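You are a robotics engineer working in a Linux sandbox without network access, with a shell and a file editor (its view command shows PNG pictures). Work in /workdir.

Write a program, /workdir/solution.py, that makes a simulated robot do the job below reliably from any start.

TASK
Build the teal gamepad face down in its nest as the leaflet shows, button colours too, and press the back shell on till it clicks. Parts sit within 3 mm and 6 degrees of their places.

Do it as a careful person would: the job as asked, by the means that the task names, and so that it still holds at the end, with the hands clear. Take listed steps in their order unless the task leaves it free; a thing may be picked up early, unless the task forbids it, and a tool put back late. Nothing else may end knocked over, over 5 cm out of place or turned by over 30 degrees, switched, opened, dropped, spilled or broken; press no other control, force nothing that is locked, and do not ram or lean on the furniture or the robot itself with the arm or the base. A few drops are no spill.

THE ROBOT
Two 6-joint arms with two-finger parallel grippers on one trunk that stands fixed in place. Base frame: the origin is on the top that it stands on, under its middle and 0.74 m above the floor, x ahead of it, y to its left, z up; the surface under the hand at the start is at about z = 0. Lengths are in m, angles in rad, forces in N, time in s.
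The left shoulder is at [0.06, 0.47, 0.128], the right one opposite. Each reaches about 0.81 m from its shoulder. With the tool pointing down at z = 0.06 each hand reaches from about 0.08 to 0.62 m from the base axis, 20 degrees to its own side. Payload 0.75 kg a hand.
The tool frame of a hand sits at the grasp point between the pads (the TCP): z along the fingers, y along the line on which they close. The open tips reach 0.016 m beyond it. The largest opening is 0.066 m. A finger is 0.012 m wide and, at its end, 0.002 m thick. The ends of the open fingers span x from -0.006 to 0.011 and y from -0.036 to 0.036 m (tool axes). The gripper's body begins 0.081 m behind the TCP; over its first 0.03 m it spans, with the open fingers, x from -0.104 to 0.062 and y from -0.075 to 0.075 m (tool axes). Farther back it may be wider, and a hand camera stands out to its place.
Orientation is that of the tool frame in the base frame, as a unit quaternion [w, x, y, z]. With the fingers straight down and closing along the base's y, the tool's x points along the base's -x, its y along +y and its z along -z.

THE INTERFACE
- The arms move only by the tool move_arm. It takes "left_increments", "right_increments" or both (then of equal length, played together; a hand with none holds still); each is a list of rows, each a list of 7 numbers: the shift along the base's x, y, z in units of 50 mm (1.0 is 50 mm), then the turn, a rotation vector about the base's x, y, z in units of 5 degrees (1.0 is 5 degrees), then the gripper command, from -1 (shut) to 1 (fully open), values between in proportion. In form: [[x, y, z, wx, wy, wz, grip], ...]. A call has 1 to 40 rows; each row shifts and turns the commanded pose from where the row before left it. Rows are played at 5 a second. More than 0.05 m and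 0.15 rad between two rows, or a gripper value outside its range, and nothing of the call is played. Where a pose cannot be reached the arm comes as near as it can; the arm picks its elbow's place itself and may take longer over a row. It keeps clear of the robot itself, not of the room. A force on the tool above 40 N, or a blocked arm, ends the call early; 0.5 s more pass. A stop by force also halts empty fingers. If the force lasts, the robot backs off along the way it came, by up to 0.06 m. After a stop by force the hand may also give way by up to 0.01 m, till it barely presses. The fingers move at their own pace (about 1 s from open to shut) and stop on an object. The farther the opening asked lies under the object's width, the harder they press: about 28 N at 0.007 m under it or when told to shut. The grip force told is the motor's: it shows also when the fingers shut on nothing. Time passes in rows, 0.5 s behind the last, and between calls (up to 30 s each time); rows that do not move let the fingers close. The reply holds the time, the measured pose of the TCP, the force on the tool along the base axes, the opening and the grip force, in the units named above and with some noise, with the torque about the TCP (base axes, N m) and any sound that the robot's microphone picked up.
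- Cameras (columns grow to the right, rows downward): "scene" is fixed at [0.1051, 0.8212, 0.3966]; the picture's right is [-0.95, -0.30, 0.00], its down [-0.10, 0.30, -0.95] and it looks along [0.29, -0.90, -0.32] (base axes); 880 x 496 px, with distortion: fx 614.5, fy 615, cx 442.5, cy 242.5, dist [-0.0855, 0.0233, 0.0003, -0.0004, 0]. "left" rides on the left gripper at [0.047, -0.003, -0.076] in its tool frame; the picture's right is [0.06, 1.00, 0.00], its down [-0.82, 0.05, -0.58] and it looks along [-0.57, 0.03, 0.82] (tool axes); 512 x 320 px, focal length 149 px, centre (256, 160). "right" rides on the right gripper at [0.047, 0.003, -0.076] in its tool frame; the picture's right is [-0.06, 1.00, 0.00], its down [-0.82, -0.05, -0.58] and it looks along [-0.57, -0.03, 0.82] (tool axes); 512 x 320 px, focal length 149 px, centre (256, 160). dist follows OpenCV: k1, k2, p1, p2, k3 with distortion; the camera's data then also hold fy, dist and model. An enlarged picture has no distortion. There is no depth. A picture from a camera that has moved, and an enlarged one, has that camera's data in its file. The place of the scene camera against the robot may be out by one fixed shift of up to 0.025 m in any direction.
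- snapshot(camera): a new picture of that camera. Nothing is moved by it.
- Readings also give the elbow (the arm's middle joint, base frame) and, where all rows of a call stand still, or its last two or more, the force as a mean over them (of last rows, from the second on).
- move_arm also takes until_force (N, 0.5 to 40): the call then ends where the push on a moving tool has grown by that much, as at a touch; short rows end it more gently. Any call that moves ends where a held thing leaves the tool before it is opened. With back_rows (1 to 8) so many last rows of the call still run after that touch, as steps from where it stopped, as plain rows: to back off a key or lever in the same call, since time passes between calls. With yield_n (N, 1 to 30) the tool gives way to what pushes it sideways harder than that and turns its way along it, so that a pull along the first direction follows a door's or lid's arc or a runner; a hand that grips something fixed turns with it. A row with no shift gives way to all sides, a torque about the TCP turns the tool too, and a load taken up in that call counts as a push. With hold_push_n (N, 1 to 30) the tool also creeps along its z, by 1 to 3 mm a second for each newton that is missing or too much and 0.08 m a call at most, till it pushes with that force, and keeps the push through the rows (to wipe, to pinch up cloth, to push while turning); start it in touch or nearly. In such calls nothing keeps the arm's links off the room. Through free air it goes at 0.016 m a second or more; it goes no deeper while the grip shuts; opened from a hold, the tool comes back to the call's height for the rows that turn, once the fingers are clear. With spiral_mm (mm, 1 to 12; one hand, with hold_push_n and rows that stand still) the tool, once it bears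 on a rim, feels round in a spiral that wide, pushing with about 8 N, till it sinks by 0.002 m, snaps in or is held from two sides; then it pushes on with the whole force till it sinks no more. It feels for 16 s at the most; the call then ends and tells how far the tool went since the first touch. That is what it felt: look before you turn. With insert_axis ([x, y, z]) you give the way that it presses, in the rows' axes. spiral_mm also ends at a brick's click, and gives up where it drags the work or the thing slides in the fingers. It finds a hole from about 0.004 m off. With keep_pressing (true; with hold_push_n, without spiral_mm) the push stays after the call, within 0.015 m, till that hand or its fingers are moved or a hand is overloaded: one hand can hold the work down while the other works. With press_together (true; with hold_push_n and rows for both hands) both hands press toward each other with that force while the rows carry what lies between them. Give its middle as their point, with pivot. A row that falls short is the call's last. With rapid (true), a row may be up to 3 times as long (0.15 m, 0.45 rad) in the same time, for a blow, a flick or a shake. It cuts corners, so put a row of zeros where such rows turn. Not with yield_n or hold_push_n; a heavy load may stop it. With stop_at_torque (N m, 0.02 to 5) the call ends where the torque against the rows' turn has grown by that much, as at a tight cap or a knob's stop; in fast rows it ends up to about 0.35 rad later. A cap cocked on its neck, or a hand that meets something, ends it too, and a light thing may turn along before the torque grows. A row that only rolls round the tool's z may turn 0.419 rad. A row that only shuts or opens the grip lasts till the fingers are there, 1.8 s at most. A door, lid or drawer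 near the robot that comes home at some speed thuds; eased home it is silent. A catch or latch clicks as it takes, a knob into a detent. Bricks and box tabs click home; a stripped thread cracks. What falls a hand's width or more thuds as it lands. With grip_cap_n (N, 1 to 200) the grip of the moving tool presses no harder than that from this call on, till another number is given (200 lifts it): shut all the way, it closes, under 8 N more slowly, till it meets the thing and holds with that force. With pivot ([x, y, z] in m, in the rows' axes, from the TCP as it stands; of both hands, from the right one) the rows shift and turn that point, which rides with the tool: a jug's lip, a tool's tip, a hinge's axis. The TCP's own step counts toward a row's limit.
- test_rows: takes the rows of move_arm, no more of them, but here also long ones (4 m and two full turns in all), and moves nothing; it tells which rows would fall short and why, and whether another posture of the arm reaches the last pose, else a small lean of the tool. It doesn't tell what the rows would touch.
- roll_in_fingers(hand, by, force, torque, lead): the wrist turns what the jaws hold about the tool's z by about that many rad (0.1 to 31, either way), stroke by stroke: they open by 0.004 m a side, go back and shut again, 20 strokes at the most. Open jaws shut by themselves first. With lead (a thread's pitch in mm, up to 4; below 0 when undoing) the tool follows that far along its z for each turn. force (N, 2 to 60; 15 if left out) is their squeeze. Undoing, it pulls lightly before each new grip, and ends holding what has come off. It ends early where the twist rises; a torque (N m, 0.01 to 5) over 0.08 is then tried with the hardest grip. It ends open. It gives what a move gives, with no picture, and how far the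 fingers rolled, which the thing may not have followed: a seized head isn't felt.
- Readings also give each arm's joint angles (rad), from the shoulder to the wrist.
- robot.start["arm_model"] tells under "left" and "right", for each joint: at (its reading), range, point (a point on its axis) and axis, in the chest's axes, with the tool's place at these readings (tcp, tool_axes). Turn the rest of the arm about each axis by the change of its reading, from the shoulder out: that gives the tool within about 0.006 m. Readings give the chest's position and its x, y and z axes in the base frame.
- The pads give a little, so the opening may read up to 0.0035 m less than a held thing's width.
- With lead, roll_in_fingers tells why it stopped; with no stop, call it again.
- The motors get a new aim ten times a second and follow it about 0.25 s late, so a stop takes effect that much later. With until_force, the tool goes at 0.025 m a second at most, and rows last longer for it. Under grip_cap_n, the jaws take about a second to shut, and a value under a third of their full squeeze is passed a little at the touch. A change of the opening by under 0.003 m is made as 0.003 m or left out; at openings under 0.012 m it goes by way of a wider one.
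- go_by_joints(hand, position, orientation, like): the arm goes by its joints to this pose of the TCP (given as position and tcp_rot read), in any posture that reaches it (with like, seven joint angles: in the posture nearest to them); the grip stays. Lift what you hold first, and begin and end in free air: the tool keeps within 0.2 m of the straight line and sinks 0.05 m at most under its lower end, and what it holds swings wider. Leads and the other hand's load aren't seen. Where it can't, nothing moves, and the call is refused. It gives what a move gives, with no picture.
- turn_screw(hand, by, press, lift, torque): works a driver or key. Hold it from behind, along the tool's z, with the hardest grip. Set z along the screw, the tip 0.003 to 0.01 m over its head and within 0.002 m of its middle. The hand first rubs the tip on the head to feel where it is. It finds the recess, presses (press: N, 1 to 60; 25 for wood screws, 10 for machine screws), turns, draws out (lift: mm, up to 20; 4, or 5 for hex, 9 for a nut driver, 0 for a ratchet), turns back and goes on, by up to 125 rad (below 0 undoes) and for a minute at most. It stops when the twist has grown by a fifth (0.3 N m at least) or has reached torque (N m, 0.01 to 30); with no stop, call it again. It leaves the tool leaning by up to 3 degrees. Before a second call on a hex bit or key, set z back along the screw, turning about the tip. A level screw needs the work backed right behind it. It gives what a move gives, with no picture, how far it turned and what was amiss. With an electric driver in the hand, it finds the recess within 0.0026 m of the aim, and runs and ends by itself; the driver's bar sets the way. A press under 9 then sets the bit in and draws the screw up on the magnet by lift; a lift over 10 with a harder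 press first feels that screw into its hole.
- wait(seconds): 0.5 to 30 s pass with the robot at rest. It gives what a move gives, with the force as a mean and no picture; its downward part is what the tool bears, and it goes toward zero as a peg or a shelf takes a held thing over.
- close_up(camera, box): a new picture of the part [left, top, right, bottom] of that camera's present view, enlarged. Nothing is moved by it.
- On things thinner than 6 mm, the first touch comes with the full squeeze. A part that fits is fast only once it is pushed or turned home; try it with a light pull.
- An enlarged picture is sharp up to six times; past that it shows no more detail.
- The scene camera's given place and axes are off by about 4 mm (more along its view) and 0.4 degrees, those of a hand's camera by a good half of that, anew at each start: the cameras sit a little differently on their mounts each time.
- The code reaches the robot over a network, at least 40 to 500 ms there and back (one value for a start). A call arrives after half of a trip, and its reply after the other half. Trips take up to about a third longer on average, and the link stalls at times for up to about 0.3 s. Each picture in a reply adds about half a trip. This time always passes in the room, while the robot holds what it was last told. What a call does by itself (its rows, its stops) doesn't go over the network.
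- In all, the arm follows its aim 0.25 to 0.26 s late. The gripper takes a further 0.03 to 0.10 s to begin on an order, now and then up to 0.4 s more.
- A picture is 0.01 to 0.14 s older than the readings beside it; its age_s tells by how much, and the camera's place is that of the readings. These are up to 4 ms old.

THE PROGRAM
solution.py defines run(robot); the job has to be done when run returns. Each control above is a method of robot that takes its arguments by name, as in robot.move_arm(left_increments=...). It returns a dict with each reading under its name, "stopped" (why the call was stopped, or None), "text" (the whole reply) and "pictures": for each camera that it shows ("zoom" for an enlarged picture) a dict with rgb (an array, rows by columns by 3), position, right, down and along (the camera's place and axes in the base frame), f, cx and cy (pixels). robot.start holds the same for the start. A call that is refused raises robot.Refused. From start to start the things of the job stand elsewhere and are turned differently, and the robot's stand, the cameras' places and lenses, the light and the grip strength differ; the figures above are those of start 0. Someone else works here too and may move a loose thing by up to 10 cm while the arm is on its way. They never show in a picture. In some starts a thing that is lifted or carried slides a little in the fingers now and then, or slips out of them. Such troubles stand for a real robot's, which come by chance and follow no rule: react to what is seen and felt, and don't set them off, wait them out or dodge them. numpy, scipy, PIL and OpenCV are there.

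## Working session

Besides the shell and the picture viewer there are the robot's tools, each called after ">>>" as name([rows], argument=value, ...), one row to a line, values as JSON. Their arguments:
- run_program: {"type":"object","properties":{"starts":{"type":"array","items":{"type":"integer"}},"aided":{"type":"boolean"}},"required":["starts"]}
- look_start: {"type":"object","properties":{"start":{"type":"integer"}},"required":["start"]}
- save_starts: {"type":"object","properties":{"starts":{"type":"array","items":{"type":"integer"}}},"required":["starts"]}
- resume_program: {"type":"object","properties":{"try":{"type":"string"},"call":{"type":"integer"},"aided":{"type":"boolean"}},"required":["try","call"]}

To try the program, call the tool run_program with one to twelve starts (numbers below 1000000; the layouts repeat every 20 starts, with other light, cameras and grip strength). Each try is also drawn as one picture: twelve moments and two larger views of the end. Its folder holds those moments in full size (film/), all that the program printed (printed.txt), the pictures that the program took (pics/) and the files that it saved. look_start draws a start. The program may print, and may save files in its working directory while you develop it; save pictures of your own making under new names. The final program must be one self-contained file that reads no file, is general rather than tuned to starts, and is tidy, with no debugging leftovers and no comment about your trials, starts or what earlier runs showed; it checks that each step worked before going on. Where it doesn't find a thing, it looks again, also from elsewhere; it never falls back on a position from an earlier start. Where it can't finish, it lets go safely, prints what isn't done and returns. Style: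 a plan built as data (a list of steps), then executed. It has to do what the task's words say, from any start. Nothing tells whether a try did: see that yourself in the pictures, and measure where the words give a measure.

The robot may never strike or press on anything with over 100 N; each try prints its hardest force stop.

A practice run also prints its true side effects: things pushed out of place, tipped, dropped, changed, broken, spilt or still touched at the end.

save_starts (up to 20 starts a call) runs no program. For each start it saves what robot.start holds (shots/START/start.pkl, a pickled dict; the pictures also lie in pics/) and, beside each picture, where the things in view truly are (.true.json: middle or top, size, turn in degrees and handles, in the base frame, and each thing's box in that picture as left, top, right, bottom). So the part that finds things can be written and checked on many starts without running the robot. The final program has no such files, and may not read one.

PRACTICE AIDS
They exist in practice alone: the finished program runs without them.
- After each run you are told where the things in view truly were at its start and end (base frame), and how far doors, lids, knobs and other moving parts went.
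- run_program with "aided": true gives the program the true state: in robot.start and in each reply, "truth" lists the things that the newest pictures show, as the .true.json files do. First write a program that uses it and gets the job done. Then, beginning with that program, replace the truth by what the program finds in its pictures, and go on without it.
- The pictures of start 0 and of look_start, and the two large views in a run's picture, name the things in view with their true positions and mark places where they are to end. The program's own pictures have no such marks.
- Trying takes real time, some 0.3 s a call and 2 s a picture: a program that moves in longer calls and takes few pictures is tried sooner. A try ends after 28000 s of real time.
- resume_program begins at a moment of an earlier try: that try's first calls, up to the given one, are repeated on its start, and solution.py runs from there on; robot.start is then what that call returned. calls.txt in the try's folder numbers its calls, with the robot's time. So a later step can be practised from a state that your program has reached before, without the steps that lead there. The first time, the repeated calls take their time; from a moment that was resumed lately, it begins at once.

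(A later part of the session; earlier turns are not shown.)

```bash
cd /workdir; cat src/p7_job.py
```

```text
# ---------------------------------------------------------------------------------- job

# Sights are (distance, slant from the vertical, bearing); a search pass adds where to look, around the nest.
CALIBRATION_SIGHTS = [(210, 30, -50), (190, 35, 20), (190, 25, -120), (170, 40, -70), (230, 30, -20), (230, 30, -90)]
SEARCH_PASSES = [((-150, -10, 125), range(-280, 281, 140), (245, 20, None)),
                 ((-200, -75, 50, 160), range(-350, 351, 140), (230, 15, 120)),
                 ((-150, -10, 125), range(-420, 421, 140), (215, 35, -90))]
INSERTION_SHIFTS = [(0, 0), (0, 0), (1.2, 0), (-1.2, 0), (0, 1.2), (0, -1.2)]
TRIES = 8


class Builder:
    """Does the steps of the plan with both arms."""

    def __init__(self, robot):
        self.robot = robot
        self.arms = [Arm(robot, side) for side in ("left", "right")]
        self.bench = Bench()
        self.parked = set()
        self.setbacks = 0           # in the present step; they make the planner try other grasps and views
        self.chance = np.random.default_rng(0)

    def route(self, arm, goal, exact=False):
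        """Move a hand to a pose by a free way; an exact one ends with a leg of its own."""
        stops = choose_route(arm, goal, self.bench.terrain(layer=45))
        legs = [arm.line(start, end, 30) for start, end in zip(stops, stops[1:])]
        if exact and len(legs) > 1:
            arm.follow(np.concatenate(legs[:-1]))
            arm.slide_to(goal, 12)
        elif legs:
            arm.follow(np.concatenate(legs))

    def park(self, arm):
        if arm not in self.parked:
            self.route(arm, hand_pose((260, 370 * arm.sign, 190), -20 * arm.sign, 0))
            self.parked.add(arm)

    def travel(self, arm, goal, exact=False):
        """Move a hand to a pose, with the other one out of its way."""
        for other in self.arms:
            if other is not arm:
                self.park(other)
        self.parked.discard(arm)
        self.route(arm, goal, exact)

    def visits(self, point, sights, arms=None):
        """Bring a camera to each sight (distance, slant, bearing) of a point that is in reach; yields its arm."""
        for distance, slant, bearing in sights:
            if bearing is None and self.setbacks > 1:
                bearing = self.chance.uniform(-180, 180)
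            terrain = self.bench.terrain()
            options = [(*choose_viewpoint(arm, point, distance, slant, bearing, terrain), arm) for arm in arms or self.arms]
            hand, _, arm = min(options, key=lambda option: option[1] + 0.5 * (option[2] in self.parked))
            if hand is not None:
                arm.grip = WIDEST
                self.travel(arm, hand)
                yield arm

    # ---- getting to know the robot and the bench

    def calibrate(self):
        """Measure each arm's camera mount and joint offsets on the front shell."""
        bench, sightings = self.bench, []
        for arm in self.arms:
            for x, y in ((270, 70), (220, 0), (330, 130), (180, 150)):
                self.travel(arm, hand_pose((x, y * arm.sign, 190), -25 * arm.sign, -10))
                fit = bench.spot_shell(arm.look(grid((0, 600), (-600, 600))))
                if fit.quality > 0.55 and self.measure_fingers(arm):
                    break
            else:
                raise Trouble(f"the {arm.side} camera does not find the front shell")
            if bench.shell is None:
                bench.shell = level(fit.pose)
            pose, whites = fit.pose, []
            sights = [(distance, slant, bearing * arm.sign) for distance, slant, bearing in CALIBRATION_SIGHTS]
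            for _ in chain([arm], self.visits(apply(bench.shell, (-22, 0, RIM)), sights, [arm])):
                view = arm.look(bench.shell_model.corners(pose, 14))
                fit = refine(bench.shell_model, pose, view, (6, 4, *FINE), belief(pose, 10, 3))
                if fit.quality > 0.6:
                    sightings.append((arm, arm.angles, inv(view.camera) @ fit.pose))
                    floor = view.sample(view.project(apply(fit.pose, grid(range(-2, 10, 2), range(-8, 9, 2), FLOOR)))[None])
                    whites.append(np.median(floor[0], 0))
                    pose = bench.shell = fit_arms(self.arms, sightings, bench.shell)
                if len(whites) == 5:
                    break
            if len(whites) < 3:
                raise Trouble(f"the {arm.side} arm could not be calibrated")
            arm.balance = 1 / np.median([white / white.mean() for white in whites], 0)

    def measure_fingers(self, arm):
        """Find where the camera sits against the fingertips."""
        fits = []
        for opening in (54, 36):
            arm.set_grip(opening)
            view = arm.look(apply(arm.pose, grid((-16, 12), (-opening / 2 - 14, opening / 2 + 14))))
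            view.camera, view.covers, view.rgb = arm.mount, [], 16 * np.sqrt(view.rgb)
            fits.append(refine(fingers_model(arm.opening), np.eye(4), view, (6, 4, 2, 1, 0.5, 0.5), belief(np.eye(4), 3, 0.2)))
        good = [gap(fit.pose, np.eye(4)) for fit in fits if fit.quality > 0.75]
        if good:
            arm.mount = inv(moved(np.eye(4), np.mean(good, 0))) @ arm.mount
        return bool(good)

    def find_leaflet(self):
        bench = self.bench
        for y in (0, -120, 120):
            for arm in self.visits(apply(bench.shell, (190, y, 45)), [(290, 45, 0), (250, 35, 20)]):
                fit = bench.spot_leaflet(arm.look(apply(bench.shell, grid((150, 240), (y - 260, y + 260), 45))))
                if fit.quality > 0.65 and fit.count > 90:
                    bench.leaflet = fit.pose
                    return
        raise Trouble("the leaflet is not to be found")

    def read_leaflet(self):
        """Give each button the hole that the leaflet shows for its colour; two views must agree."""
        bench, readings = self.bench, []
        sights = [(250, 55, 0), (290, 60, 15), (220, 50, -15), (330, 65, 0), (190, 45, 0), (370, 65, -10)]
        for arm in self.visits(apply(bench.leaflet, DIAMOND), sights):
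            colours = bench.read_colours(arm.look(apply(bench.leaflet, DIAMOND + grid((-30, 30), (-30, 30)))))
            if colours and colours in readings:
                for hole, colour in colours.items():
                    bench.parts[f"{colour} button"].seat = pose_of((*BUTTON_HOLES[hole], FLOOR - STEM_LENGTH))
                print("The leaflet shows:", colours)
                return
            readings.append(colours)
        raise Trouble("the button colours in the leaflet can't be made out")

    def search(self, wanted, near, passes):
        """Look over the bench, nearest places first, until the wanted parts have been seen well."""
        bench = self.bench
        for xs, ys, sight in passes:
            spots = list(apply(bench.shell, grid(xs, ys, 10)))
            while spots and any(part.score < SURE for part in wanted):
                near = spots.pop(int(np.argmin(np.linalg.norm((spots - near) * [1, 1.3, 0], axis=1))))
                for arm in self.visits(near, [sight]):
                    bench.scan(arm.look(near + grid((-85, 85), (-85, 85))))

    def survey(self):
        start = [arm for arm in self.arms if arm not in self.parked][0].pose[:3, 3]
        for part in self.bench.parts.values():
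            part.lose(self.bench.shell[:3, 3])
        self.search(self.bench.parts.values(), start, SEARCH_PASSES[:1])
        self.bench.sort_twins()

    def confirm(self, part):
        """Look at the part from close by; tells whether it is about where it was thought to be."""
        model = part.model
        middle, distance = apply(part.pose, model.middle), 115 + model.radius
        facing = heading_of(-part.pose[:3, 2]) if 25 < tilt_of(part.pose) < 100 else None
        slant = 55 if tilt_of(part.pose) > 60 and model.radius > 20 else 25     # a flat part is not to be seen edge-on
        best = Fit(part.pose)
        for arm in self.visits(middle, [(distance, slant, facing), (distance + 30, 5, None), (distance + 20, 35, 90)]):
            fit = self.bench.identify(part, arm.look(model.corners(part.pose, 25)))
            best = fit if fit.score > best.score else best
            if best.score > SURE:
                break
        if best.score < DOUBTFUL + 0.05:
            part.lose(middle)
            return False
        part.pose, part.score = best.pose, best.score
        return True

    def locate(self, part):
        """See the part from close by; where it isn't there, search for it."""
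        for search_pass in SEARCH_PASSES:
            if part.pose is not None and self.confirm(part):
                return
            self.search([part], part.last_place, [search_pass])
        if part.pose is None or not self.confirm(part):
            raise Trouble(f"the {part.name} is not to be found")

    def see_shell(self, arm, covers=()):
        """The front shell's pose as this arm finds it from where it is, or None."""
        bench = self.bench
        if bench.closed():
            return None
        view = bench.shell_view(arm.look(bench.shell_model.corners(bench.shell, 6)), covers)
        fit = track(bench.shell_model, view, belief(bench.shell, (3, 3, 1.5), (0.4, 0.4, 1.5)), 8)
        if fit.quality > 0.5 and fit.count > 40:
            bench.shell = level(fit.pose)
            return fit.pose
        return None

    def find_shell(self):
        """Look for the front shell afresh, in case that its board has been shifted."""
        bench = self.bench
        for arm in self.visits(apply(bench.shell, (-22, 0, RIM)), [(210, 20, None), (290, 20, None)]):
            if self.see_shell(arm) is not None:
                return
            fit = bench.spot_shell(arm.look(bench.shell_model.corners(bench.shell, 110)))
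            shift = gap(fit.pose, bench.shell)
            if fit.quality > 0.55 and fit.count > 150 and norm(shift[:3]) < 130 and norm(shift[3:]) < 0.6:
                bench.shell = level(fit.pose)

    # ---- handling the parts

    def approach(self, part):
        """Plan the part's carry and bring the hand over it, planning anew if it lies otherwise than thought."""
        bench, model = self.bench, part.model
        for _ in range(3):
            terrain = bench.terrain(without=part)
            holds = [replace(hold, cost=hold.cost + self.chance.uniform(0, 1.5 * self.setbacks))
                     for arm in self.arms for hold in holds_on(part, arm, terrain)]
            load = plan_transfer(part, holds, self.arms, bench)
            hand, arm = part.pose @ load.hold.grasp, load.hold.arm
            arm.grip = load.hold.opening
            self.travel(arm, raised(hand, apply(part.pose, model.points)[:, 2].max() + 20 - hand[2, 3]), exact=True)
            view = bench.part_view(arm.look(model.corners(part.pose, 10)), part)
            sway = 0.5 if abs(part.pose[2, 2]) > 0.9995 else 3
            fit = track(model, view, belief(part.pose, (4, 4, 1.5), (sway, sway, 3)), 7)
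            if fit.quality < 0.5:
                raise Trouble(f"the {part.name} is no longer where it was")
            change, part.pose = gap(fit.pose @ load.hold.grasp, hand), fit.pose
            hand = part.pose @ load.hold.grasp
            if norm(change[:3]) < 6 and norm(change[3:]) < 0.1 and norm(gap(arm.within_reach(hand), hand)) < 1:
                return load
        raise Trouble(f"the {part.name} can't be made out well enough to take it")

    def pick(self, part):
        """Take the part up; gives the transfer that is then under way."""
        load = self.approach(part)
        hold, arm = load.hold, load.hold.arm
        hand = part.pose @ hold.grasp
        if arm.descend(hand) > 2.5 or norm(gap(arm.pose, hand)[:2]) > 3.5:
            arm.rise(25)
            raise Trouble(f"the fingers do not get around the {part.name}")
        arm.set_grip(0)
        if not arm.holds(hold.width):
            arm.set_grip(hold.opening)
            arm.rise(30)
            raise Trouble(f"the fingers missed the {part.name}")
        planned = inv(hold.grasp)
        load.held = moved(planned, gap(inv(arm.pose) @ part.pose, planned) * [1, 0, 1, 0, 1, 0])
        arm.load = load
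        part.lose(hand[:3, 3])
        self.draw_out(arm, 15 + part.entry)
        if part.lifted:
            self.measure_turn(arm)
        return arm.load

    def nearby_seat(self, arm):
        """The load's seat, if the load is part way in it."""
        part, pose = arm.load.part, arm.pose @ arm.load.held
        seat = self.bench.shell @ part.seat
        seat = seat if part.captive else spun_like(seat, pose)
        offset = gap(pose, seat)
        inside = norm(offset[:2]) < 9 and offset[2] < part.entry + 3 + 7 * part.captive and norm(offset[3:]) < 0.45
        return seat if inside else None

    def captured(self, arm):
        return arm.load.part.captive and self.nearby_seat(arm) is not None

    def draw_out(self, arm, height):
        """Lift the load. Part way in its seat it is first lined up, lest it hook the shell; a captive one stays in."""
        part, seat = arm.load.part, self.nearby_seat(arm)
        if seat is not None:
            lined_up = raised(seat, part.entry + 1) @ inv(arm.load.held)
            if part.captive or norm(gap(lined_up, arm.pose)[:2]) > 1:
                arm.slide_to(lined_up, 3)
            if part.captive:
                return arm.slide_to(raised(lined_up, 4), 3)
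        arm.rise(height)

    def measure_load(self, arm):
        """Find how the part sits in the fingers now; gives the view, or None if it can't be made out."""
        load, model = arm.load, arm.load.part.model
        view = arm.look(model.corners(arm.pose @ load.held, 9))
        hand = arm.pose
        expected = hand @ load.held
        fit = track(model, view, belief(expected, (1.5, 0.6, 1), (1, 1.5, 3), hand[:3, :3]), 3)
        if fit.quality < 0.8:
            swung = hand @ turned(Y, np.arange(-30, 31, 10)) @ load.held
            slid = track(model, view, belief(expected, (5, 0.6, 5), (2, 15, 4), hand[:3, :3]), 7, swung)
            fit = slid if slid.quality > fit.quality + 0.12 and slid.found > 1.25 * fit.found else fit
        if fit.quality < 0.45:
            return None
        load.held = inv(hand) @ (fit.pose if load.part.ways == 1 else spun_like(fit.pose, expected))
        return view

    def measure_turn(self, arm):
        """Find how a part is turned that shows this only when lifted, and plan its carry anew."""
        load, part = arm.load, arm.load.part
        view = self.measure_load(arm)
        if view is None:
            raise Trouble(f"the {part.name} can't be made out in the fingers")
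        pose = arm.pose @ load.held
        fits = [refine(part.lifted, start, view, FINE[2:], belief(start, 0.5, (1, 1, 4)))
                for start in pose @ turned(Z, np.arange(-45, 45, 5))]
        turn = inv(pose) @ spun_like(pose, max(fits, key=lambda fit: fit.quality).pose)
        load.held = load.held @ turn
        hold = replace(load.hold, grasp=inv(turn) @ load.hold.grasp)
        arm.load = replace(plan_transfer(part, [hold], self.arms, self.bench), held=load.held)

    def measure_shell(self, arm, hover):
        """The front shell's pose as this arm finds it, from as near to a pose as the load allows."""
        bench, load = self.bench, arm.load
        if self.captured(arm):
            shell = self.see_shell(arm, [(load.part.model.solids, arm.pose @ load.held)])
            return bench.shell if shell is None else shell
        shifts = grid((0, -40, 40, -80, 80), (0, -40, 40, -80, 80), 12)
        shifts[0] = 0
        hands = pose_of(shifts) @ hover
        usable = arm.reaches(hands) & (free_room(arm, hands, bench.terrain()) >= 8) | ~shifts.any(1)

        def merit(hand):
            view = bench.shell_view(arm.preview(hand), [(load.part.model.solids, hand @ load.held)])
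            return min(150, len(visible_edges(bench.shell_model, bench.shell, view)[0])) - 0.6 * norm(gap(hand, hover))

        for hand in sorted(hands[usable], key=merit, reverse=True)[:3]:
            if norm(gap(hand, arm.pose) * [1, 1, 1, 99, 99, 99]) > 10:
                self.travel(arm, hand, exact=True)
            shell = self.see_shell(arm, [(load.part.model.solids, arm.pose @ load.held)])
            if shell is not None:
                return shell
        raise Trouble("the front shell is not where it was")

    def insert(self, load):
        """Set the held part into its seat and let go; where it catches, try again a little to each side."""
        part, arm = load.part, load.hold.arm
        seat, hover = inv(self.bench.shell) @ raised(load.target, -part.release), part.entry + 18
        depth = part.release - 1.5
        for attempt, (ahead, aside) in enumerate(INSERTION_SHIFTS):
            shell = self.measure_shell(arm, raised(self.bench.shell @ seat @ inv(load.held), hover))
            above = raised(shell @ seat @ inv(load.held), hover)
            if norm(gap(above, arm.pose)[:3]) > 12 and not self.captured(arm):
                self.travel(arm, above, exact=True)
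            seen = self.measure_load(arm)
            slip = gap(inv(load.held), load.hold.grasp)
            if seen is None or np.degrees(norm(slip[3:5])) > 15:
                raise Trouble(f"the {part.name} has shifted in the fingers")
            goal = shell @ seat @ inv(load.held)
            across = unit(goal[:3, 1] * (X + Y))
            goal = pose_of(ahead * np.cross(across, Z) + aside * across) @ goal
            height = depth + arm.descend(raised(goal, depth), part.entry + 0.8 - depth)
            if height < part.release + 0.6 + 0.25 * attempt:
                self.let_go(arm)
                return
            if part.captive:
                self.measure_load(arm)
            self.draw_out(arm, hover - height)
        raise Trouble(f"the {part.name} does not go into its place")

    def let_go(self, arm):
        load, arm.load = arm.load, None
        load.part.pose = arm.pose @ load.held
        arm.set_grip(min(load.hold.width + 5, WIDEST))
        arm.rise(max(10, apply(load.part.pose, load.part.model.points)[:, 2].max() + 18 - arm.pose[2, 3]))

    def set_down(self, load):
        arm = load.hold.arm
        self.travel(arm, raised(load.target @ inv(load.held), 25), exact=True)
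        self.measure_load(arm)
        if arm.descend(raised(load.target @ inv(load.held), -1), 4) > 12 and self.setbacks < 3:
            arm.rise(20)
            raise Trouble(f"something is in the way under the {load.part.name}")
        self.let_go(arm)

    def check(self, part, arm):
        """Make sure that the part sits in its seat: more slanting views must show that than deny it."""
        bench, model, votes = self.bench, part.model, 0
        middle = pose_of(model.middle)
        sights = [(150 + model.radius, 35, bearing) for bearing in (None, 60 * arm.sign, -60 * arm.sign, -130 * arm.sign)]
        for _ in self.visits(apply(bench.shell @ part.seat, model.middle), sights, [arm]):
            shell = self.see_shell(arm, [(model.solids, bench.shell @ part.seat)])
            seat = (bench.shell if shell is None else shell) @ part.seat
            view = bench.part_view(arm.look(model.corners(seat, 8)), part)
            fit = track(model, view, belief(seat, 1.5, 4), 5)
            error = gap(fit.pose @ middle, seat @ middle)
            sight = unit((seat @ middle)[:3, 3] - view.camera[:3, 3])
            across, along = norm(np.cross(error[:3], sight)), abs(error[:3] @ sight)
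            askew = np.degrees(max(norm(error[3:5]), abs(error[5]) * (part.ways == 1)))
            if fit.quality > 0.5:
                votes += 1 if across < (3 if shell is None else 1.7) and along < 4 and askew < 4.5 else -1
            if votes > 0:
                part.seated = True
                return
        raise Trouble(f"the {part.name} does not sit right")

    def clear_hands(self):
        """Set down what is still held, and give up the place of what has slipped out."""
        for arm in self.arms:
            load = arm.load
            if load:
                arm.set_grip(0)
                if not arm.holds(load.hold.width):
                    load.part.lose(arm.pose[:3, 3])
                    arm.load = None
                elif self.captured(arm):
                    arm.descend(self.nearby_seat(arm) @ inv(load.held), load.part.entry)
                    self.let_go(arm)
                else:
                    load.target = plan_set_down(load, self.arms, self.bench)
                    self.set_down(load)

    def recover(self):
        self.clear_hands()
        if self.bench.leaflet is not None and not self.bench.closed():
            self.find_shell()

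    # ---- the steps of the assembly

    def install(self, name):
        part = self.bench.parts[name]
        for arm in self.arms:
            arm.clicked = False
        while part.stopovers < 8:
            self.locate(part)
            load = self.pick(part)
            if load.final:
                self.insert(load)
                return self.check(part, load.hold.arm)
            self.set_down(load)
            part.stopovers += 1
        raise Trouble(f"the {name} can't be brought within reach of its place")

    def press_home(self, name):
        """Press the part down with shut fingers until it clicks; if it won't, have it set on anew."""
        part = self.bench.parts[name]
        if not part.seated:
            self.install(name)
        for spot in LABEL + grid([0], (0, 15, -15)):
            place = apply(self.bench.shell @ part.seat, spot)
            hands = hand_pose(place, *(a.ravel() for a in np.meshgrid(np.arange(-180, 180, 15), (0, -5, -10, -15))))
            arm = min(self.arms, key=lambda arm: strain(arm, hands).min())
            hand = hands[strain(arm, hands).argmin()]
            arm.grip = 0
            self.travel(arm, raised(hand, 25), exact=True)
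            arm.set_grip(0)
            height = arm.descend(raised(hand, -4), 8) - 4
            if height < part.entry - 3 and not arm.clicked:
                arm.press()
            arm.rise(30)
            if any(arm.clicked for arm in self.arms):
                print(f"The {name} has clicked home.")
                return
        part.seated = False
        raise Trouble(f"the {name} does not click home")

    def stand_clear(self):
        self.clear_hands()
        for arm in sorted(self.arms, key=lambda arm: arm.pose[2, 3]):
            self.park(arm)

    def attempt(self, action, *arguments):
        """Do a step, recovering and starting over after trouble; tells whether it got done."""
        for self.setbacks in range(TRIES):
            try:
                if self.setbacks:
                    self.recover()
                getattr(self, action)(*arguments)
                return True
            except Exception as trouble:
                print(f"Trouble: {trouble}.")
        return False


PLAN = [
    ("calibrate",),
    ("find_leaflet",),
    ("read_leaflet",),
    ("survey",),
    ("install", "red button"),
    ("install", "yellow button"),
    ("install", "blue button"),
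    ("install", "green button"),
    ("install", "cross"),
    ("install", "left pad"),
    ("install", "right pad"),
    ("install", "left motor"),
    ("install", "right motor"),
    ("install", "main board"),
    ("install", "battery"),
    ("install", "back shell"),
    ("press_home", "back shell"),
]


def run(robot):
    builder = Builder(robot)
    for done, step in enumerate(PLAN):
        if not builder.attempt(*step):
            print("Not done:", "; ".join(" ".join(step).replace("_", " ") for step in PLAN[done:]))
            break
    if not builder.attempt("stand_clear"):
        print("Not done: the hands are not clear of the work.")
```

>>> run_program(starts=[62,70,57,51,75,19,12,16,44,66])

```text
start 62: the program ran to its end; ended at 1095 s after 575 calls; force stops 0; side effects: none; picture: runs/024_start62/film.png
truly, at the start (base frame, m): red pad button middle [0.361, -0.175, 0.013], turned 95.0 degrees; yellow pad button middle [0.333, -0.237, 0.013], turned 2.0 degrees; blue pad button middle [0.449, -0.082, 0.007], turned 93.0 degrees; green pad button middle [0.36, -0.071, 0.013], turned 58.0 degrees; direction cross middle [0.218, 0.032, 0.014], turned -52.0 degrees; contact pad middle [0.255, 0.09, 0.016], turned -90.0 degrees; contact pad middle [0.255, 0.15, 0.016], turned -90.0 degrees; main board middle [0.38, -0.285, 0.022], turned -90.0 degrees; flat battery middle [0.314, -0.301, 0.011], turned -155.0 degrees; upright rumble motor middle [0.423, -0.147, 0.017], turned -12.0 degrees; upright rumble motor middle [0.162, -0.148, 0.014], turned -10.0 degrees; teal back shell middle [0.366, 0.095, 0.015], turned -90.0 degrees; front shell middle [0.278, -0.1, 0.032], turned -90.0 degrees; grey work board middle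 [0.3, -0.1, 0.022], turned -90.0 degrees; teal gamepad leaflet middle [0.571, -0.105, 0.133], turned -90.0 degrees; blue jack plug middle [0.388, -0.526, 0.006], turned -90.0 degrees
truly, at the end (base frame, m): red pad button middle [0.317, -0.05, 0.025], turned -124.0 degrees; yellow pad button middle [0.304, -0.037, 0.025], turned 87.0 degrees; green pad button middle [0.304, -0.063, 0.025], turned 154.0 degrees; contact pad middle [0.304, -0.146, 0.033], turned -166.0 degrees; contact pad middle [0.304, -0.05, 0.033], turned -35.0 degrees; main board middle [0.298, -0.098, 0.026], turned -90.0 degrees; flat battery middle [0.293, -0.098, 0.042], turned -91.0 degrees; upright rumble motor middle [0.253, -0.033, 0.038], turned -89.0 degrees; teal back shell middle [0.281, -0.098, 0.044], turned -90.0 degrees; yellow cloth middle [0.249, 0.452, 0.023], its own corners [[0.247, 0.458, 0.001], [0.219, 0.357, 0.001], [0.232, 0.427, 0.06], [0.27, 0.57, 0.001]], 22% lying open; blue jack plug middle [0.388, -0.526, 0.006], turned -90.0 degrees; yellow jack plug middle [0.416, -0.544, 0.006], turned -90.0 degrees; white jack plug middle [0.445, -0.562, 0.006], turned -90.0 degrees; front shell middle [0.281, -0.098, 0.032], turned -90.0 degrees; yellow patch lead middle [0.279, -0.628, 0.002]; blue patch lead middle [0.254, -0.628, 0.002]
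[38] The leaflet shows: {'far': 'red', 'left': 'yellow', 'near': 'blue', 'right': 'green'}
[143] Trouble: the blue button is no longer where it was.
[574] The back shell has clicked home.
[575] sim 1094 real 1856 cpu 190

start 70: the program ran to its end; ended at 1056 s after 591 calls; force stops 0; side effects: none; picture: runs/024_start70/film.png
truly, at the start (base frame, m): red pad button middle [0.356, -0.135, 0.013], turned -173.0 degrees; yellow pad button middle [0.429, -0.013, 0.013], turned -35.0 degrees; blue pad button middle [0.405, 0.022, 0.013], turned 149.0 degrees; green pad button middle [0.37, -0.217, 0.013], turned -75.0 degrees; direction cross middle [0.354, 0.29, 0.008], turned 39.0 degrees; contact pad middle [0.305, 0.14, 0.016], turned -90.0 degrees; contact pad middle [0.305, 0.2, 0.016], turned -90.0 degrees; main board middle [0.446, -0.237, 0.022], turned -90.0 degrees; flat battery middle [0.345, -0.265, 0.011], turned -90.0 degrees; upright rumble motor middle [0.385, -0.176, 0.017], turned -102.0 degrees; upright rumble motor middle [0.21, -0.073, 0.013], turned 8.0 degrees; teal back shell middle [0.416, 0.145, 0.015], turned -90.0 degrees; front shell middle [0.328, -0.05, 0.032], turned -90.0 degrees; grey work board middle [0.35, -0.05, 0.022], turned -90.0 degrees; teal gamepad leaflet middle [0.6, -0.007, 0.133], turned -91.0 degrees; blue jack plug middle [0.438, -0.476, 0.006], turned -90.0 degrees
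truly, at the end (base frame, m): red pad button middle [0.367, -0.001, 0.025], turned 79.0 degrees; yellow pad button middle [0.354, 0.012, 0.025], turned 11.0 degrees; blue pad button middle [0.341, -0.001, 0.025], turned -169.0 degrees; green pad button middle [0.354, -0.014, 0.025], turned -11.0 degrees; direction cross middle [0.354, -0.097, 0.026], turned 0.0 degrees; contact pad middle [0.353, -0.097, 0.033], turned -166.0 degrees; contact pad middle [0.354, -0.001, 0.033], turned -43.0 degrees; main board middle [0.348, -0.049, 0.026], turned -90.0 degrees; flat battery middle [0.343, -0.049, 0.042], turned -90.0 degrees; upright rumble motor middle [0.303, -0.114, 0.038], turned -89.0 degrees; teal back shell middle [0.332, -0.049, 0.044], turned -90.0 degrees; yellow cloth middle [0.299, 0.502, 0.023], its own corners [[0.297, 0.508, 0.001], [0.269, 0.407, 0.001], [0.282, 0.477, 0.06], [0.32, 0.62, 0.001]], 22% lying open; blue jack plug middle [0.438, -0.476, 0.006], turned -90.0 degrees; blue patch lead middle [0.304, -0.578, 0.002]; yellow patch lead middle [0.329, -0.578, 0.002]; white patch lead middle [0.354, -0.578, 0.002]
[38] The leaflet shows: {'far': 'red', 'left': 'yellow', 'near': 'blue', 'right': 'green'}
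[424] Trouble: the main board has shifted in the fingers.
[590] The back shell has clicked home.
[591] sim 1056 real 1863 cpu 200

start 57: the program ran to its end; ended at 1670 s after 760 calls; force stops 0; side effects: none; picture: runs/024_start57/film.png
truly, at the start (base frame, m): red pad button middle [0.495, 0.023, 0.007], turned -41.0 degrees; yellow pad button middle [0.383, -0.173, 0.013], turned 50.0 degrees; blue pad button middle [0.49, -0.045, 0.007], turned -126.0 degrees; green pad button middle [0.413, -0.061, 0.013], turned 102.0 degrees; direction cross middle [0.252, 0.13, 0.014], turned 1.0 degrees; contact pad middle [0.305, 0.09, 0.016], turned -90.0 degrees; contact pad middle [0.305, 0.15, 0.016], turned -90.0 degrees; main board middle [0.43, -0.285, 0.022], turned -90.0 degrees; flat battery middle [0.347, -0.243, 0.011], turned -96.0 degrees; upright rumble motor middle [0.49, -0.296, 0.013], turned 135.0 degrees; upright rumble motor middle [0.325, -0.341, 0.017], turned 36.0 degrees; teal back shell middle [0.416, 0.095, 0.015], turned -90.0 degrees; front shell middle [0.328, -0.1, 0.032], turned -90.0 degrees; grey work board middle [0.35, -0.1, 0.022], turned -90.0 degrees; teal gamepad leaflet middle [0.615, -0.1, 0.133], turned -90.0 degrees; blue jack plug middle [0.438, -0.526, 0.006], turned -90.0 degrees
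truly, at the end (base frame, m): red pad button middle [0.366, -0.051, 0.025], turned -11.0 degrees; yellow pad button middle [0.353, -0.038, 0.025], turned 169.0 degrees; green pad button middle [0.353, -0.065, 0.025], turned -169.0 degrees; direction cross middle [0.353, -0.148, 0.026], turned -90.0 degrees; contact pad middle [0.353, -0.148, 0.033], turned -143.0 degrees; contact pad middle [0.353, -0.052, 0.033], turned 140.0 degrees; main board middle [0.347, -0.1, 0.026], turned -90.0 degrees; flat battery middle [0.343, -0.1, 0.042], turned -90.0 degrees; upright rumble motor middle [0.302, -0.035, 0.038], turned -91.0 degrees; upright rumble motor middle [0.303, -0.165, 0.038], turned -89.0 degrees; teal back shell middle [0.331, -0.099, 0.044], turned -90.0 degrees; yellow cloth middle [0.299, 0.452, 0.023], its own corners [[0.297, 0.458, 0.001], [0.269, 0.357, 0.001], [0.282, 0.427, 0.06], [0.32, 0.57, 0.001]], 22% lying open; blue jack plug middle [0.438, -0.526, 0.006], turned -90.0 degrees; blue patch lead middle [0.304, -0.628, 0.002]; front shell middle [0.331, -0.099, 0.032], turned -90.0 degrees; yellow jack plug middle [0.466, -0.544, 0.006], turned -90.0 degrees
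[38] The leaflet shows: {'far': 'red', 'left': 'yellow', 'near': 'blue', 'right': 'green'}
[284] Trouble: the left pad is not to be found.
[350] Trouble: the left pad is not to be found.
[394] Trouble: the left pad is not to be found.
[759] The back shell has clicked home.
[760] sim 1670 real 2545 cpu 550

start 51: the program ran to its end; ended at 909 s after 518 calls; force stops 0; side effects: none; picture: runs/024_start51/film.png
truly, at the start (base frame, m): red pad button middle [0.495, -0.146, 0.007], turned 149.0 degrees; yellow pad button middle [0.339, -0.215, 0.013], turned 143.0 degrees; blue pad button middle [0.396, -0.061, 0.013], turned -23.0 degrees; green pad button middle [0.375, -0.178, 0.013], turned 26.0 degrees; direction cross middle [0.374, 0.319, 0.008], turned 79.0 degrees; contact pad middle [0.305, 0.14, 0.016], turned -90.0 degrees; contact pad middle [0.305, 0.2, 0.016], turned -90.0 degrees; main board middle [0.43, -0.235, 0.022], turned -90.0 degrees; flat battery middle [0.428, -0.129, 0.011], turned -167.0 degrees; upright rumble motor middle [0.489, -0.082, 0.014], turned 111.0 degrees; upright rumble motor middle [0.237, -0.194, 0.017], turned -76.0 degrees; teal back shell middle [0.416, 0.145, 0.015], turned -90.0 degrees; front shell middle [0.328, -0.05, 0.032], turned -90.0 degrees; grey work board middle [0.35, -0.05, 0.022], turned -90.0 degrees; blue jack plug middle [0.438, -0.476, 0.006], turned -90.0 degrees; teal gamepad leaflet middle [0.615, -0.05, 0.133], turned -90.0 degrees
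truly, at the end (base frame, m): yellow pad button middle [0.353, 0.013, 0.025], turned -169.0 degrees; blue pad button middle [0.34, 0.0, 0.025], turned -11.0 degrees; green pad button middle [0.353, -0.012, 0.025], turned 101.0 degrees; direction cross middle [0.353, -0.096, 0.026], turned 0.0 degrees; contact pad middle [0.353, -0.096, 0.033], turned -146.0 degrees; contact pad middle [0.353, 0.001, 0.033], turned -35.0 degrees; main board middle [0.347, -0.048, 0.026], turned -90.0 degrees; flat battery middle [0.342, -0.048, 0.042], turned -90.0 degrees; teal back shell middle [0.331, -0.047, 0.044], turned -90.0 degrees; yellow cloth middle [0.299, 0.502, 0.023], its own corners [[0.297, 0.508, 0.001], [0.269, 0.407, 0.001], [0.282, 0.477, 0.06], [0.32, 0.62, 0.001]], 22% lying open; blue jack plug middle [0.438, -0.476, 0.006], turned -90.0 degrees; blue patch lead middle [0.304, -0.578, 0.002]; yellow patch lead middle [0.329, -0.578, 0.002]; white patch lead middle [0.354, -0.578, 0.002]; yellow jack plug middle [0.466, -0.494, 0.006], turned -90.0 degrees; red patch lead middle [0.381, -0.578, 0.002]
[38] The leaflet shows: {'far': 'red', 'left': 'yellow', 'near': 'blue', 'right': 'green'}
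[517] The back shell has clicked home.
[518] sim 908 real 1633 cpu 176

start 75: the program ran to its end; ended at 1112 s after 597 calls; force stops 0; side effects: none; picture: runs/024_start75/film.png
truly, at the start (base frame, m): red pad button middle [0.445, -0.063, 0.007], turned 9.0 degrees; yellow pad button middle [0.445, 0.049, 0.007], turned -8.0 degrees; blue pad button middle [0.416, -0.192, 0.013], turned 56.0 degrees; green pad button middle [0.423, -0.019, 0.013], turned 36.0 degrees; direction cross middle [0.228, 0.04, 0.014], turned -180.0 degrees; contact pad middle [0.255, 0.09, 0.016], turned -90.0 degrees; contact pad middle [0.255, 0.15, 0.016], turned -90.0 degrees; main board middle [0.38, -0.285, 0.022], turned -90.0 degrees; flat battery middle [0.295, -0.287, 0.011], turned 170.0 degrees; upright rumble motor middle [0.45, -0.127, 0.011], turned 89.0 degrees; upright rumble motor middle [0.234, -0.262, 0.017], turned -139.0 degrees; teal back shell middle [0.366, 0.095, 0.015], turned -90.0 degrees; front shell middle [0.278, -0.1, 0.032], turned -90.0 degrees; grey work board middle [0.3, -0.1, 0.022], turned -90.0 degrees; teal gamepad leaflet middle [0.565, -0.1, 0.133], turned -90.0 degrees; blue jack plug middle [0.388, -0.526, 0.006], turned -90.0 degrees
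truly, at the end (base frame, m): yellow pad button middle [0.304, -0.038, 0.025], turned -56.0 degrees; blue pad button middle [0.29, -0.051, 0.025], turned 11.0 degrees; direction cross middle [0.304, -0.147, 0.026], turned 90.0 degrees; contact pad middle [0.304, -0.147, 0.033], turned -166.0 degrees; contact pad middle [0.303, -0.051, 0.033], turned -50.0 degrees; main board middle [0.298, -0.099, 0.026], turned -90.0 degrees; flat battery middle [0.293, -0.1, 0.042], turned -90.0 degrees; upright rumble motor middle [0.253, -0.164, 0.038], turned -92.0 degrees; teal back shell middle [0.281, -0.099, 0.044], turned -90.0 degrees; yellow cloth middle [0.249, 0.452, 0.023], its own corners [[0.247, 0.458, 0.001], [0.219, 0.357, 0.001], [0.232, 0.427, 0.06], [0.27, 0.57, 0.001]], 22% lying open; blue jack plug middle [0.388, -0.526, 0.006], turned -90.0 degrees; yellow jack plug middle [0.416, -0.544, 0.006], turned -90.0 degrees; front shell middle [0.281, -0.099, 0.032], turned -90.0 degrees; blue patch lead middle [0.254, -0.628, 0.002]; yellow patch lead middle [0.279, -0.628, 0.002]; white patch lead middle [0.304, -0.628, 0.002]
[38] The leaflet shows: {'far': 'red', 'left': 'yellow', 'near': 'blue', 'right': 'green'}
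[345] Trouble: the left arm was stopped in row 5 (left hand): the held thing left the tool.
[596] The back shell has clicked home.
[597] sim 1112 real 1843 cpu 217

start 19: the program ran to its end; ended at 852 s after 505 calls; force stops 0; side effects: none; picture: runs/024_start19/film.png
truly, at the start (base frame, m): red pad button middle [0.442, -0.199, 0.007], turned 9.0 degrees; yellow pad button middle [0.36, -0.065, 0.013], turned -37.0 degrees; blue pad button middle [0.325, -0.24, 0.013], turned 125.0 degrees; green pad button middle [0.287, -0.002, 0.013], turned -172.0 degrees; direction cross middle [0.227, 0.199, 0.014], turned 21.0 degrees; contact pad middle [0.255, 0.09, 0.016], turned -90.0 degrees; contact pad middle [0.255, 0.15, 0.016], turned -90.0 degrees; main board middle [0.38, -0.285, 0.022], turned -90.0 degrees; flat battery middle [0.295, -0.315, 0.011], turned -90.0 degrees; upright rumble motor middle [0.427, -0.099, 0.017], turned -74.0 degrees; upright rumble motor middle [0.179, -0.225, 0.017], turned 118.0 degrees; teal back shell middle [0.366, 0.095, 0.015], turned -90.0 degrees; front shell middle [0.278, -0.1, 0.032], turned -90.0 degrees; grey work board middle [0.3, -0.1, 0.022], turned -90.0 degrees; teal gamepad leaflet middle [0.563, -0.119, 0.133], turned -90.0 degrees; yellow cloth middle [0.249, 0.451, 0.023], its own corners [[0.248, 0.458, 0.001], [0.219, 0.357, 0.001], [0.232, 0.427, 0.06], [0.27, 0.569, 0.001]], 22% lying open
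truly, at the end (base frame, m): red pad button middle [0.316, -0.052, 0.025], turned -146.0 degrees; yellow pad button middle [0.303, -0.039, 0.025], turned -144.0 degrees; blue pad button middle [0.29, -0.052, 0.025], turned 101.0 degrees; green pad button middle [0.303, -0.065, 0.025], turned -146.0 degrees; direction cross middle [0.303, -0.148, 0.026], turned 0.0 degrees; contact pad middle [0.302, -0.148, 0.033], turned -165.0 degrees; contact pad middle [0.303, -0.052, 0.033], turned -106.0 degrees; main board middle [0.297, -0.1, 0.026], turned -90.0 degrees; flat battery middle [0.292, -0.1, 0.042], turned -90.0 degrees; upright rumble motor middle [0.252, -0.035, 0.038], turned -90.0 degrees; teal back shell middle [0.28, -0.099, 0.044], turned -90.0 degrees; yellow cloth middle [0.249, 0.451, 0.023], its own corners [[0.248, 0.458, 0.001], [0.219, 0.357, 0.001], [0.232, 0.427, 0.06], [0.27, 0.569, 0.001]], 22% lying open; blue jack plug middle [0.388, -0.526, 0.006], turned -90.0 degrees; yellow jack plug middle [0.416, -0.544, 0.006], turned -90.0 degrees; front shell middle [0.28, -0.099, 0.032], turned -90.0 degrees; blue patch lead middle [0.253, -0.628, 0.002]
[38] The leaflet shows: {'far': 'red', 'left': 'yellow', 'near': 'blue', 'right': 'green'}
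[228] Trouble: the cross is no longer where it was.
[504] The back shell has clicked home.
[505] sim 852 real 1578 cpu 170

start 12: the program ran to its end; ended at 1141 s after 646 calls; force stops 0; side effects: none; picture: runs/024_start12/film.png
truly, at the start (base frame, m): red pad button middle [0.393, -0.027, 0.013], turned 6.0 degrees; yellow pad button middle [0.363, -0.15, 0.013], turned -146.0 degrees; blue pad button middle [0.475, -0.138, 0.013], turned 41.0 degrees; green pad button middle [0.491, -0.082, 0.006], turned -74.0 degrees; direction cross middle [0.234, 0.124, 0.014], turned 102.0 degrees; contact pad middle [0.305, 0.14, 0.016], turned -90.0 degrees; contact pad middle [0.305, 0.2, 0.016], turned -90.0 degrees; main board middle [0.43, -0.235, 0.022], turned -90.0 degrees; flat battery middle [0.345, -0.265, 0.011], turned -90.0 degrees; upright rumble motor middle [0.345, -0.185, 0.017], turned -90.0 degrees; upright rumble motor middle [0.247, -0.28, 0.017], turned -128.0 degrees; teal back shell middle [0.416, 0.145, 0.015], turned -90.0 degrees; front shell middle [0.328, -0.05, 0.032], turned -90.0 degrees; grey work board middle [0.35, -0.05, 0.022], turned -90.0 degrees; teal gamepad leaflet middle [0.614, -0.08, 0.133], turned -93.0 degrees; blue jack plug middle [0.438, -0.476, 0.006], turned -90.0 degrees
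truly, at the end (base frame, m): red pad button middle [0.367, 0.002, 0.025], turned 69.0 degrees; yellow pad button middle [0.354, 0.015, 0.025], turned -124.0 degrees; direction cross middle [0.354, -0.094, 0.026], turned 90.0 degrees; contact pad middle [0.354, -0.095, 0.033], turned -108.0 degrees; contact pad middle [0.355, 0.002, 0.033], turned -32.0 degrees; main board middle [0.348, -0.047, 0.026], turned -90.0 degrees; flat battery middle [0.343, -0.047, 0.042], turned -90.0 degrees; upright rumble motor middle [0.303, 0.019, 0.038], turned -90.0 degrees; teal back shell middle [0.332, -0.046, 0.044], turned -90.0 degrees; yellow cloth middle [0.299, 0.501, 0.023], its own corners [[0.298, 0.508, 0.001], [0.269, 0.407, 0.001], [0.282, 0.477, 0.06], [0.32, 0.619, 0.001]], 22% lying open; blue jack plug middle [0.438, -0.476, 0.006], turned -90.0 degrees; blue patch lead middle [0.303, -0.578, 0.002]; yellow patch lead middle [0.328, -0.578, 0.002]; white patch lead middle [0.354, -0.578, 0.002]; red patch lead middle [0.381, -0.578, 0.002]; green patch lead middle [0.408, -0.578, 0.002]
[38] The leaflet shows: {'far': 'red', 'left': 'yellow', 'near': 'blue', 'right': 'green'}
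[405] Trouble: the right pad does not go into its place.
[433] Trouble: the right arm was stopped in row 7 (right hand): the held thing left the tool.
[645] The back shell has clicked home.
[646] sim 1141 real 1952 cpu 223

start 16: the program ran to its end; ended at 2302 s after 977 calls; force stops 0; side effects: none; picture: runs/024_start16/film.png
truly, at the start (base frame, m): red pad button middle [0.384, -0.284, 0.013], turned 102.0 degrees; yellow pad button middle [0.454, -0.033, 0.013], turned 97.0 degrees; blue pad button middle [0.383, -0.318, 0.013], turned -87.0 degrees; green pad button middle [0.498, -0.297, 0.006], turned -96.0 degrees; direction cross middle [0.233, 0.001, 0.014], turned -39.0 degrees; contact pad middle [0.305, 0.09, 0.016], turned -90.0 degrees; contact pad middle [0.305, 0.15, 0.016], turned -90.0 degrees; main board middle [0.43, -0.285, 0.022], turned -90.0 degrees; flat battery middle [0.345, -0.315, 0.011], turned -90.0 degrees; upright rumble motor middle [0.453, -0.104, 0.017], turned -34.0 degrees; upright rumble motor middle [0.233, -0.204, 0.017], turned 126.0 degrees; teal back shell middle [0.416, 0.095, 0.015], turned -90.0 degrees; front shell middle [0.328, -0.1, 0.032], turned -90.0 degrees; grey work board middle [0.35, -0.1, 0.022], turned -90.0 degrees; teal gamepad leaflet middle [0.618, -0.069, 0.133], turned -91.0 degrees; blue jack plug middle [0.438, -0.526, 0.006], turned -90.0 degrees
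truly, at the end (base frame, m): red pad button middle [0.364, -0.052, 0.025], turned 84.0 degrees; yellow pad button middle [0.352, -0.039, 0.025], turned 147.0 degrees; blue pad button middle [0.338, -0.052, 0.025], turned -85.0 degrees; direction cross middle [0.352, -0.147, 0.026], turned -90.0 degrees; contact pad middle [0.351, -0.147, 0.033], turned -142.0 degrees; contact pad middle [0.351, -0.052, 0.033], turned -108.0 degrees; main board middle [0.414, -0.131, 0.022], turned -90.0 degrees; flat battery middle [0.345, -0.315, 0.011], turned -90.0 degrees; upright rumble motor middle [0.3, -0.035, 0.038], turned -88.0 degrees; upright rumble motor middle [0.3, -0.164, 0.038], turned -89.0 degrees; teal back shell middle [0.416, 0.095, 0.015], turned -90.0 degrees; front shell middle [0.328, -0.099, 0.032], turned -90.0 degrees; grey work board middle [0.35, -0.1, 0.022], turned -90.0 degrees; blue jack plug middle [0.438, -0.526, 0.006], turned -90.0 degrees; teal gamepad leaflet middle [0.618, -0.069, 0.133], turned -91.0 degrees; blue patch lead middle [0.304, -0.628, 0.002]
[38] The leaflet shows: {'far': 'red', 'left': 'yellow', 'near': 'blue', 'right': 'green'}
[398] Trouble: the right arm was stopped in row 9 (right hand): the held thing left the tool.
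[532] Trouble: the main board is not to be found.
[673] Trouble: the main board is not to be found.
[813] Trouble: the main board is not to be found.
[953] Trouble: the main board is not to be found.
Traceback (most recent call last):
  File "solution.py", line 2148, in run
    try: globals().get('experiment', _run)(ROBOT)
         ~~~~~~~~~~~~~~~~~~~~~~~~~~~~~~~~~^^^^^^^
  File "solution.py", line 2070, in run
    if not builder.attempt(*step):
           ~~~~~~~~~~~~~~~^^^^^^^
  File "solution.py", line 2039, in attempt
    getattr(self, action)(*arguments)
    ~~~~~~~~~~~~~~~~~~~~~^^^^^^^^^^^^
  File "solution.py", line 2162, in g
    r = f(*a, **k)
  File "solution.py", line 1996, in install
    self.locate(part)
    ~~~~~~~~~~~^^^^^^
  File "solution.py", line 1757, in locate
    self.search([part], part.last_place, [search_pass])
    ~~~~~~~~~~~^^^^^^^^^^^^^^^^^^^^^^^^^^^^^^^^^^^^^^^^
  File "solution.py", line 1725, in search
    bench.scan(arm.look(near + grid((-85, 85), (-85, 85))))
               ~~~~~~~~^^^^^^^^^^^^^^^^^^^^^^^^^^^^^^^^^^^
  File "solution.py", line 2128, in look
    v = _look(self, *a, **k); v.call = len(LOG); v.arm = self.side; v.angles = self.angles
  File "solution.py", line 1006, in look
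    picture = self.robot.close_up(camera=self.side, box=box)["pictures"]["zoom"]
              ~~~~~~~~~~~~~~~~~~~^^^^^^^^^^^^^^^^^^^^^^^^^^^
  File "solution.py", line 2097, in call
    if s.t > 2300: raise KeyboardInterrupt('dev time limit')
                   ^^^^^^^^^^^^^^^^^^^^^^^^^^^^^^^^^^^^^^^^^
KeyboardInterrupt: dev time limit
[977] sim 2302 real 3142 cpu 783

start 44: the program ran to its end; ended at 864 s after 518 calls; force stops 0; side effects: none; picture: runs/024_start44/film.png
truly, at the start (base frame, m): red pad button middle [0.342, 0.139, 0.013], turned 83.0 degrees; yellow pad button middle [0.492, -0.066, 0.007], turned -34.0 degrees; blue pad button middle [0.401, -0.04, 0.013], turned -52.0 degrees; green pad button middle [0.385, 0.078, 0.013], turned -118.0 degrees; direction cross middle [0.231, 0.21, 0.014], turned 124.0 degrees; contact pad middle [0.305, 0.19, 0.016], turned -90.0 degrees; contact pad middle [0.305, 0.25, 0.016], turned -90.0 degrees; main board middle [0.461, -0.19, 0.022], turned 83.0 degrees; flat battery middle [0.381, -0.196, 0.011], turned -108.0 degrees; upright rumble motor middle [0.385, -0.134, 0.017], turned -46.0 degrees; upright rumble motor middle [0.209, -0.179, 0.013], turned -28.0 degrees; teal back shell middle [0.416, 0.195, 0.015], turned -90.0 degrees; front shell middle [0.328, 0.0, 0.032], turned -90.0 degrees; grey work board middle [0.35, 0.0, 0.022], turned -90.0 degrees; yellow cloth middle [0.299, 0.552, 0.023], its own corners [[0.297, 0.558, 0.001], [0.269, 0.457, 0.001], [0.281, 0.527, 0.06], [0.32, 0.67, 0.001]], 22% lying open; teal gamepad leaflet middle [0.621, -0.005, 0.133], turned -91.0 degrees
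truly, at the end (base frame, m): red pad button middle [0.366, 0.05, 0.025], turned 124.0 degrees; blue pad button middle [0.34, 0.051, 0.025], turned -34.0 degrees; green pad button middle [0.353, 0.037, 0.025], turned 124.0 degrees; direction cross middle [0.353, -0.046, 0.026], turned 90.0 degrees; contact pad middle [0.353, -0.046, 0.033], turned -162.0 degrees; contact pad middle [0.353, 0.05, 0.033], turned -39.0 degrees; main board middle [0.347, 0.002, 0.026], turned -90.0 degrees; flat battery middle [0.342, 0.002, 0.042], turned -90.0 degrees; upright rumble motor middle [0.302, 0.067, 0.038], turned -92.0 degrees; teal back shell middle [0.331, 0.003, 0.044], turned -90.0 degrees; blue patch lead middle [0.304, -0.528, 0.002]; yellow patch lead middle [0.329, -0.528, 0.002]; yellow cloth middle [0.299, 0.552, 0.023], its own corners [[0.297, 0.558, 0.001], [0.269, 0.457, 0.001], [0.281, 0.527, 0.06], [0.32, 0.67, 0.001]], 22% lying open; white patch lead middle [0.354, -0.528, 0.002]; blue jack plug middle [0.438, -0.426, 0.006], turned -90.0 degrees; red patch lead middle [0.381, -0.528, 0.002]
[38] The leaflet shows: {'far': 'red', 'left': 'yellow', 'near': 'blue', 'right': 'green'}
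[517] The back shell has clicked home.
[518] sim 864 real 1616 cpu 172

start 66: the program ran to its end; ended at 844 s after 478 calls; force stops 0; side effects: none; picture: runs/024_start66/film.png
truly, at the start (base frame, m): red pad button middle [0.369, 0.036, 0.013], turned -77.0 degrees; yellow pad button middle [0.316, -0.091, 0.013], turned -153.0 degrees; blue pad button middle [0.419, 0.018, 0.013], turned 178.0 degrees; green pad button middle [0.36, 0.072, 0.013], turned -54.0 degrees; direction cross middle [0.189, 0.091, 0.014], turned -79.0 degrees; contact pad middle [0.255, 0.19, 0.016], turned -90.0 degrees; contact pad middle [0.255, 0.25, 0.016], turned -90.0 degrees; main board middle [0.38, -0.185, 0.022], turned -90.0 degrees; flat battery middle [0.295, -0.215, 0.011], turned -90.0 degrees; upright rumble motor middle [0.443, -0.179, 0.013], turned 29.0 degrees; upright rumble motor middle [0.141, -0.037, 0.011], turned -147.0 degrees; teal back shell middle [0.366, 0.195, 0.015], turned -90.0 degrees; front shell middle [0.278, 0.0, 0.032], turned -90.0 degrees; grey work board middle [0.3, 0.0, 0.022], turned -90.0 degrees; teal gamepad leaflet middle [0.565, 0.0, 0.133], turned -90.0 degrees
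truly, at the end (base frame, m): red pad button middle [0.316, 0.049, 0.025], turned -34.0 degrees; yellow pad button middle [0.303, 0.062, 0.025], turned 174.0 degrees; green pad button middle [0.303, 0.037, 0.025], turned 96.0 degrees; direction cross middle [0.303, -0.047, 0.026], turned -90.0 degrees; contact pad middle [0.303, -0.047, 0.033], turned -30.0 degrees; contact pad middle [0.303, 0.049, 0.033], turned -36.0 degrees; main board middle [0.297, 0.001, 0.026], turned -90.0 degrees; flat battery middle [0.292, 0.0, 0.042], turned -90.0 degrees; upright rumble motor middle [0.252, -0.064, 0.038], turned -93.0 degrees; teal back shell middle [0.28, 0.001, 0.044], turned -90.0 degrees; blue jack plug middle [0.388, -0.426, 0.006], turned -90.0 degrees; yellow cloth middle [0.249, 0.551, 0.023], its own corners [[0.248, 0.558, 0.001], [0.219, 0.457, 0.001], [0.232, 0.527, 0.06], [0.27, 0.669, 0.001]], 22% lying open; blue patch lead middle [0.253, -0.528, 0.002]; yellow patch lead middle [0.278, -0.528, 0.002]; white patch lead middle [0.304, -0.528, 0.002]; yellow jack plug middle [0.416, -0.444, 0.006], turned -90.0 degrees
[38] The leaflet shows: {'far': 'red', 'left': 'yellow', 'near': 'blue', 'right': 'green'}
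[477] The back shell has clicked home.
[478] sim 844 real 1611 cpu 177
```

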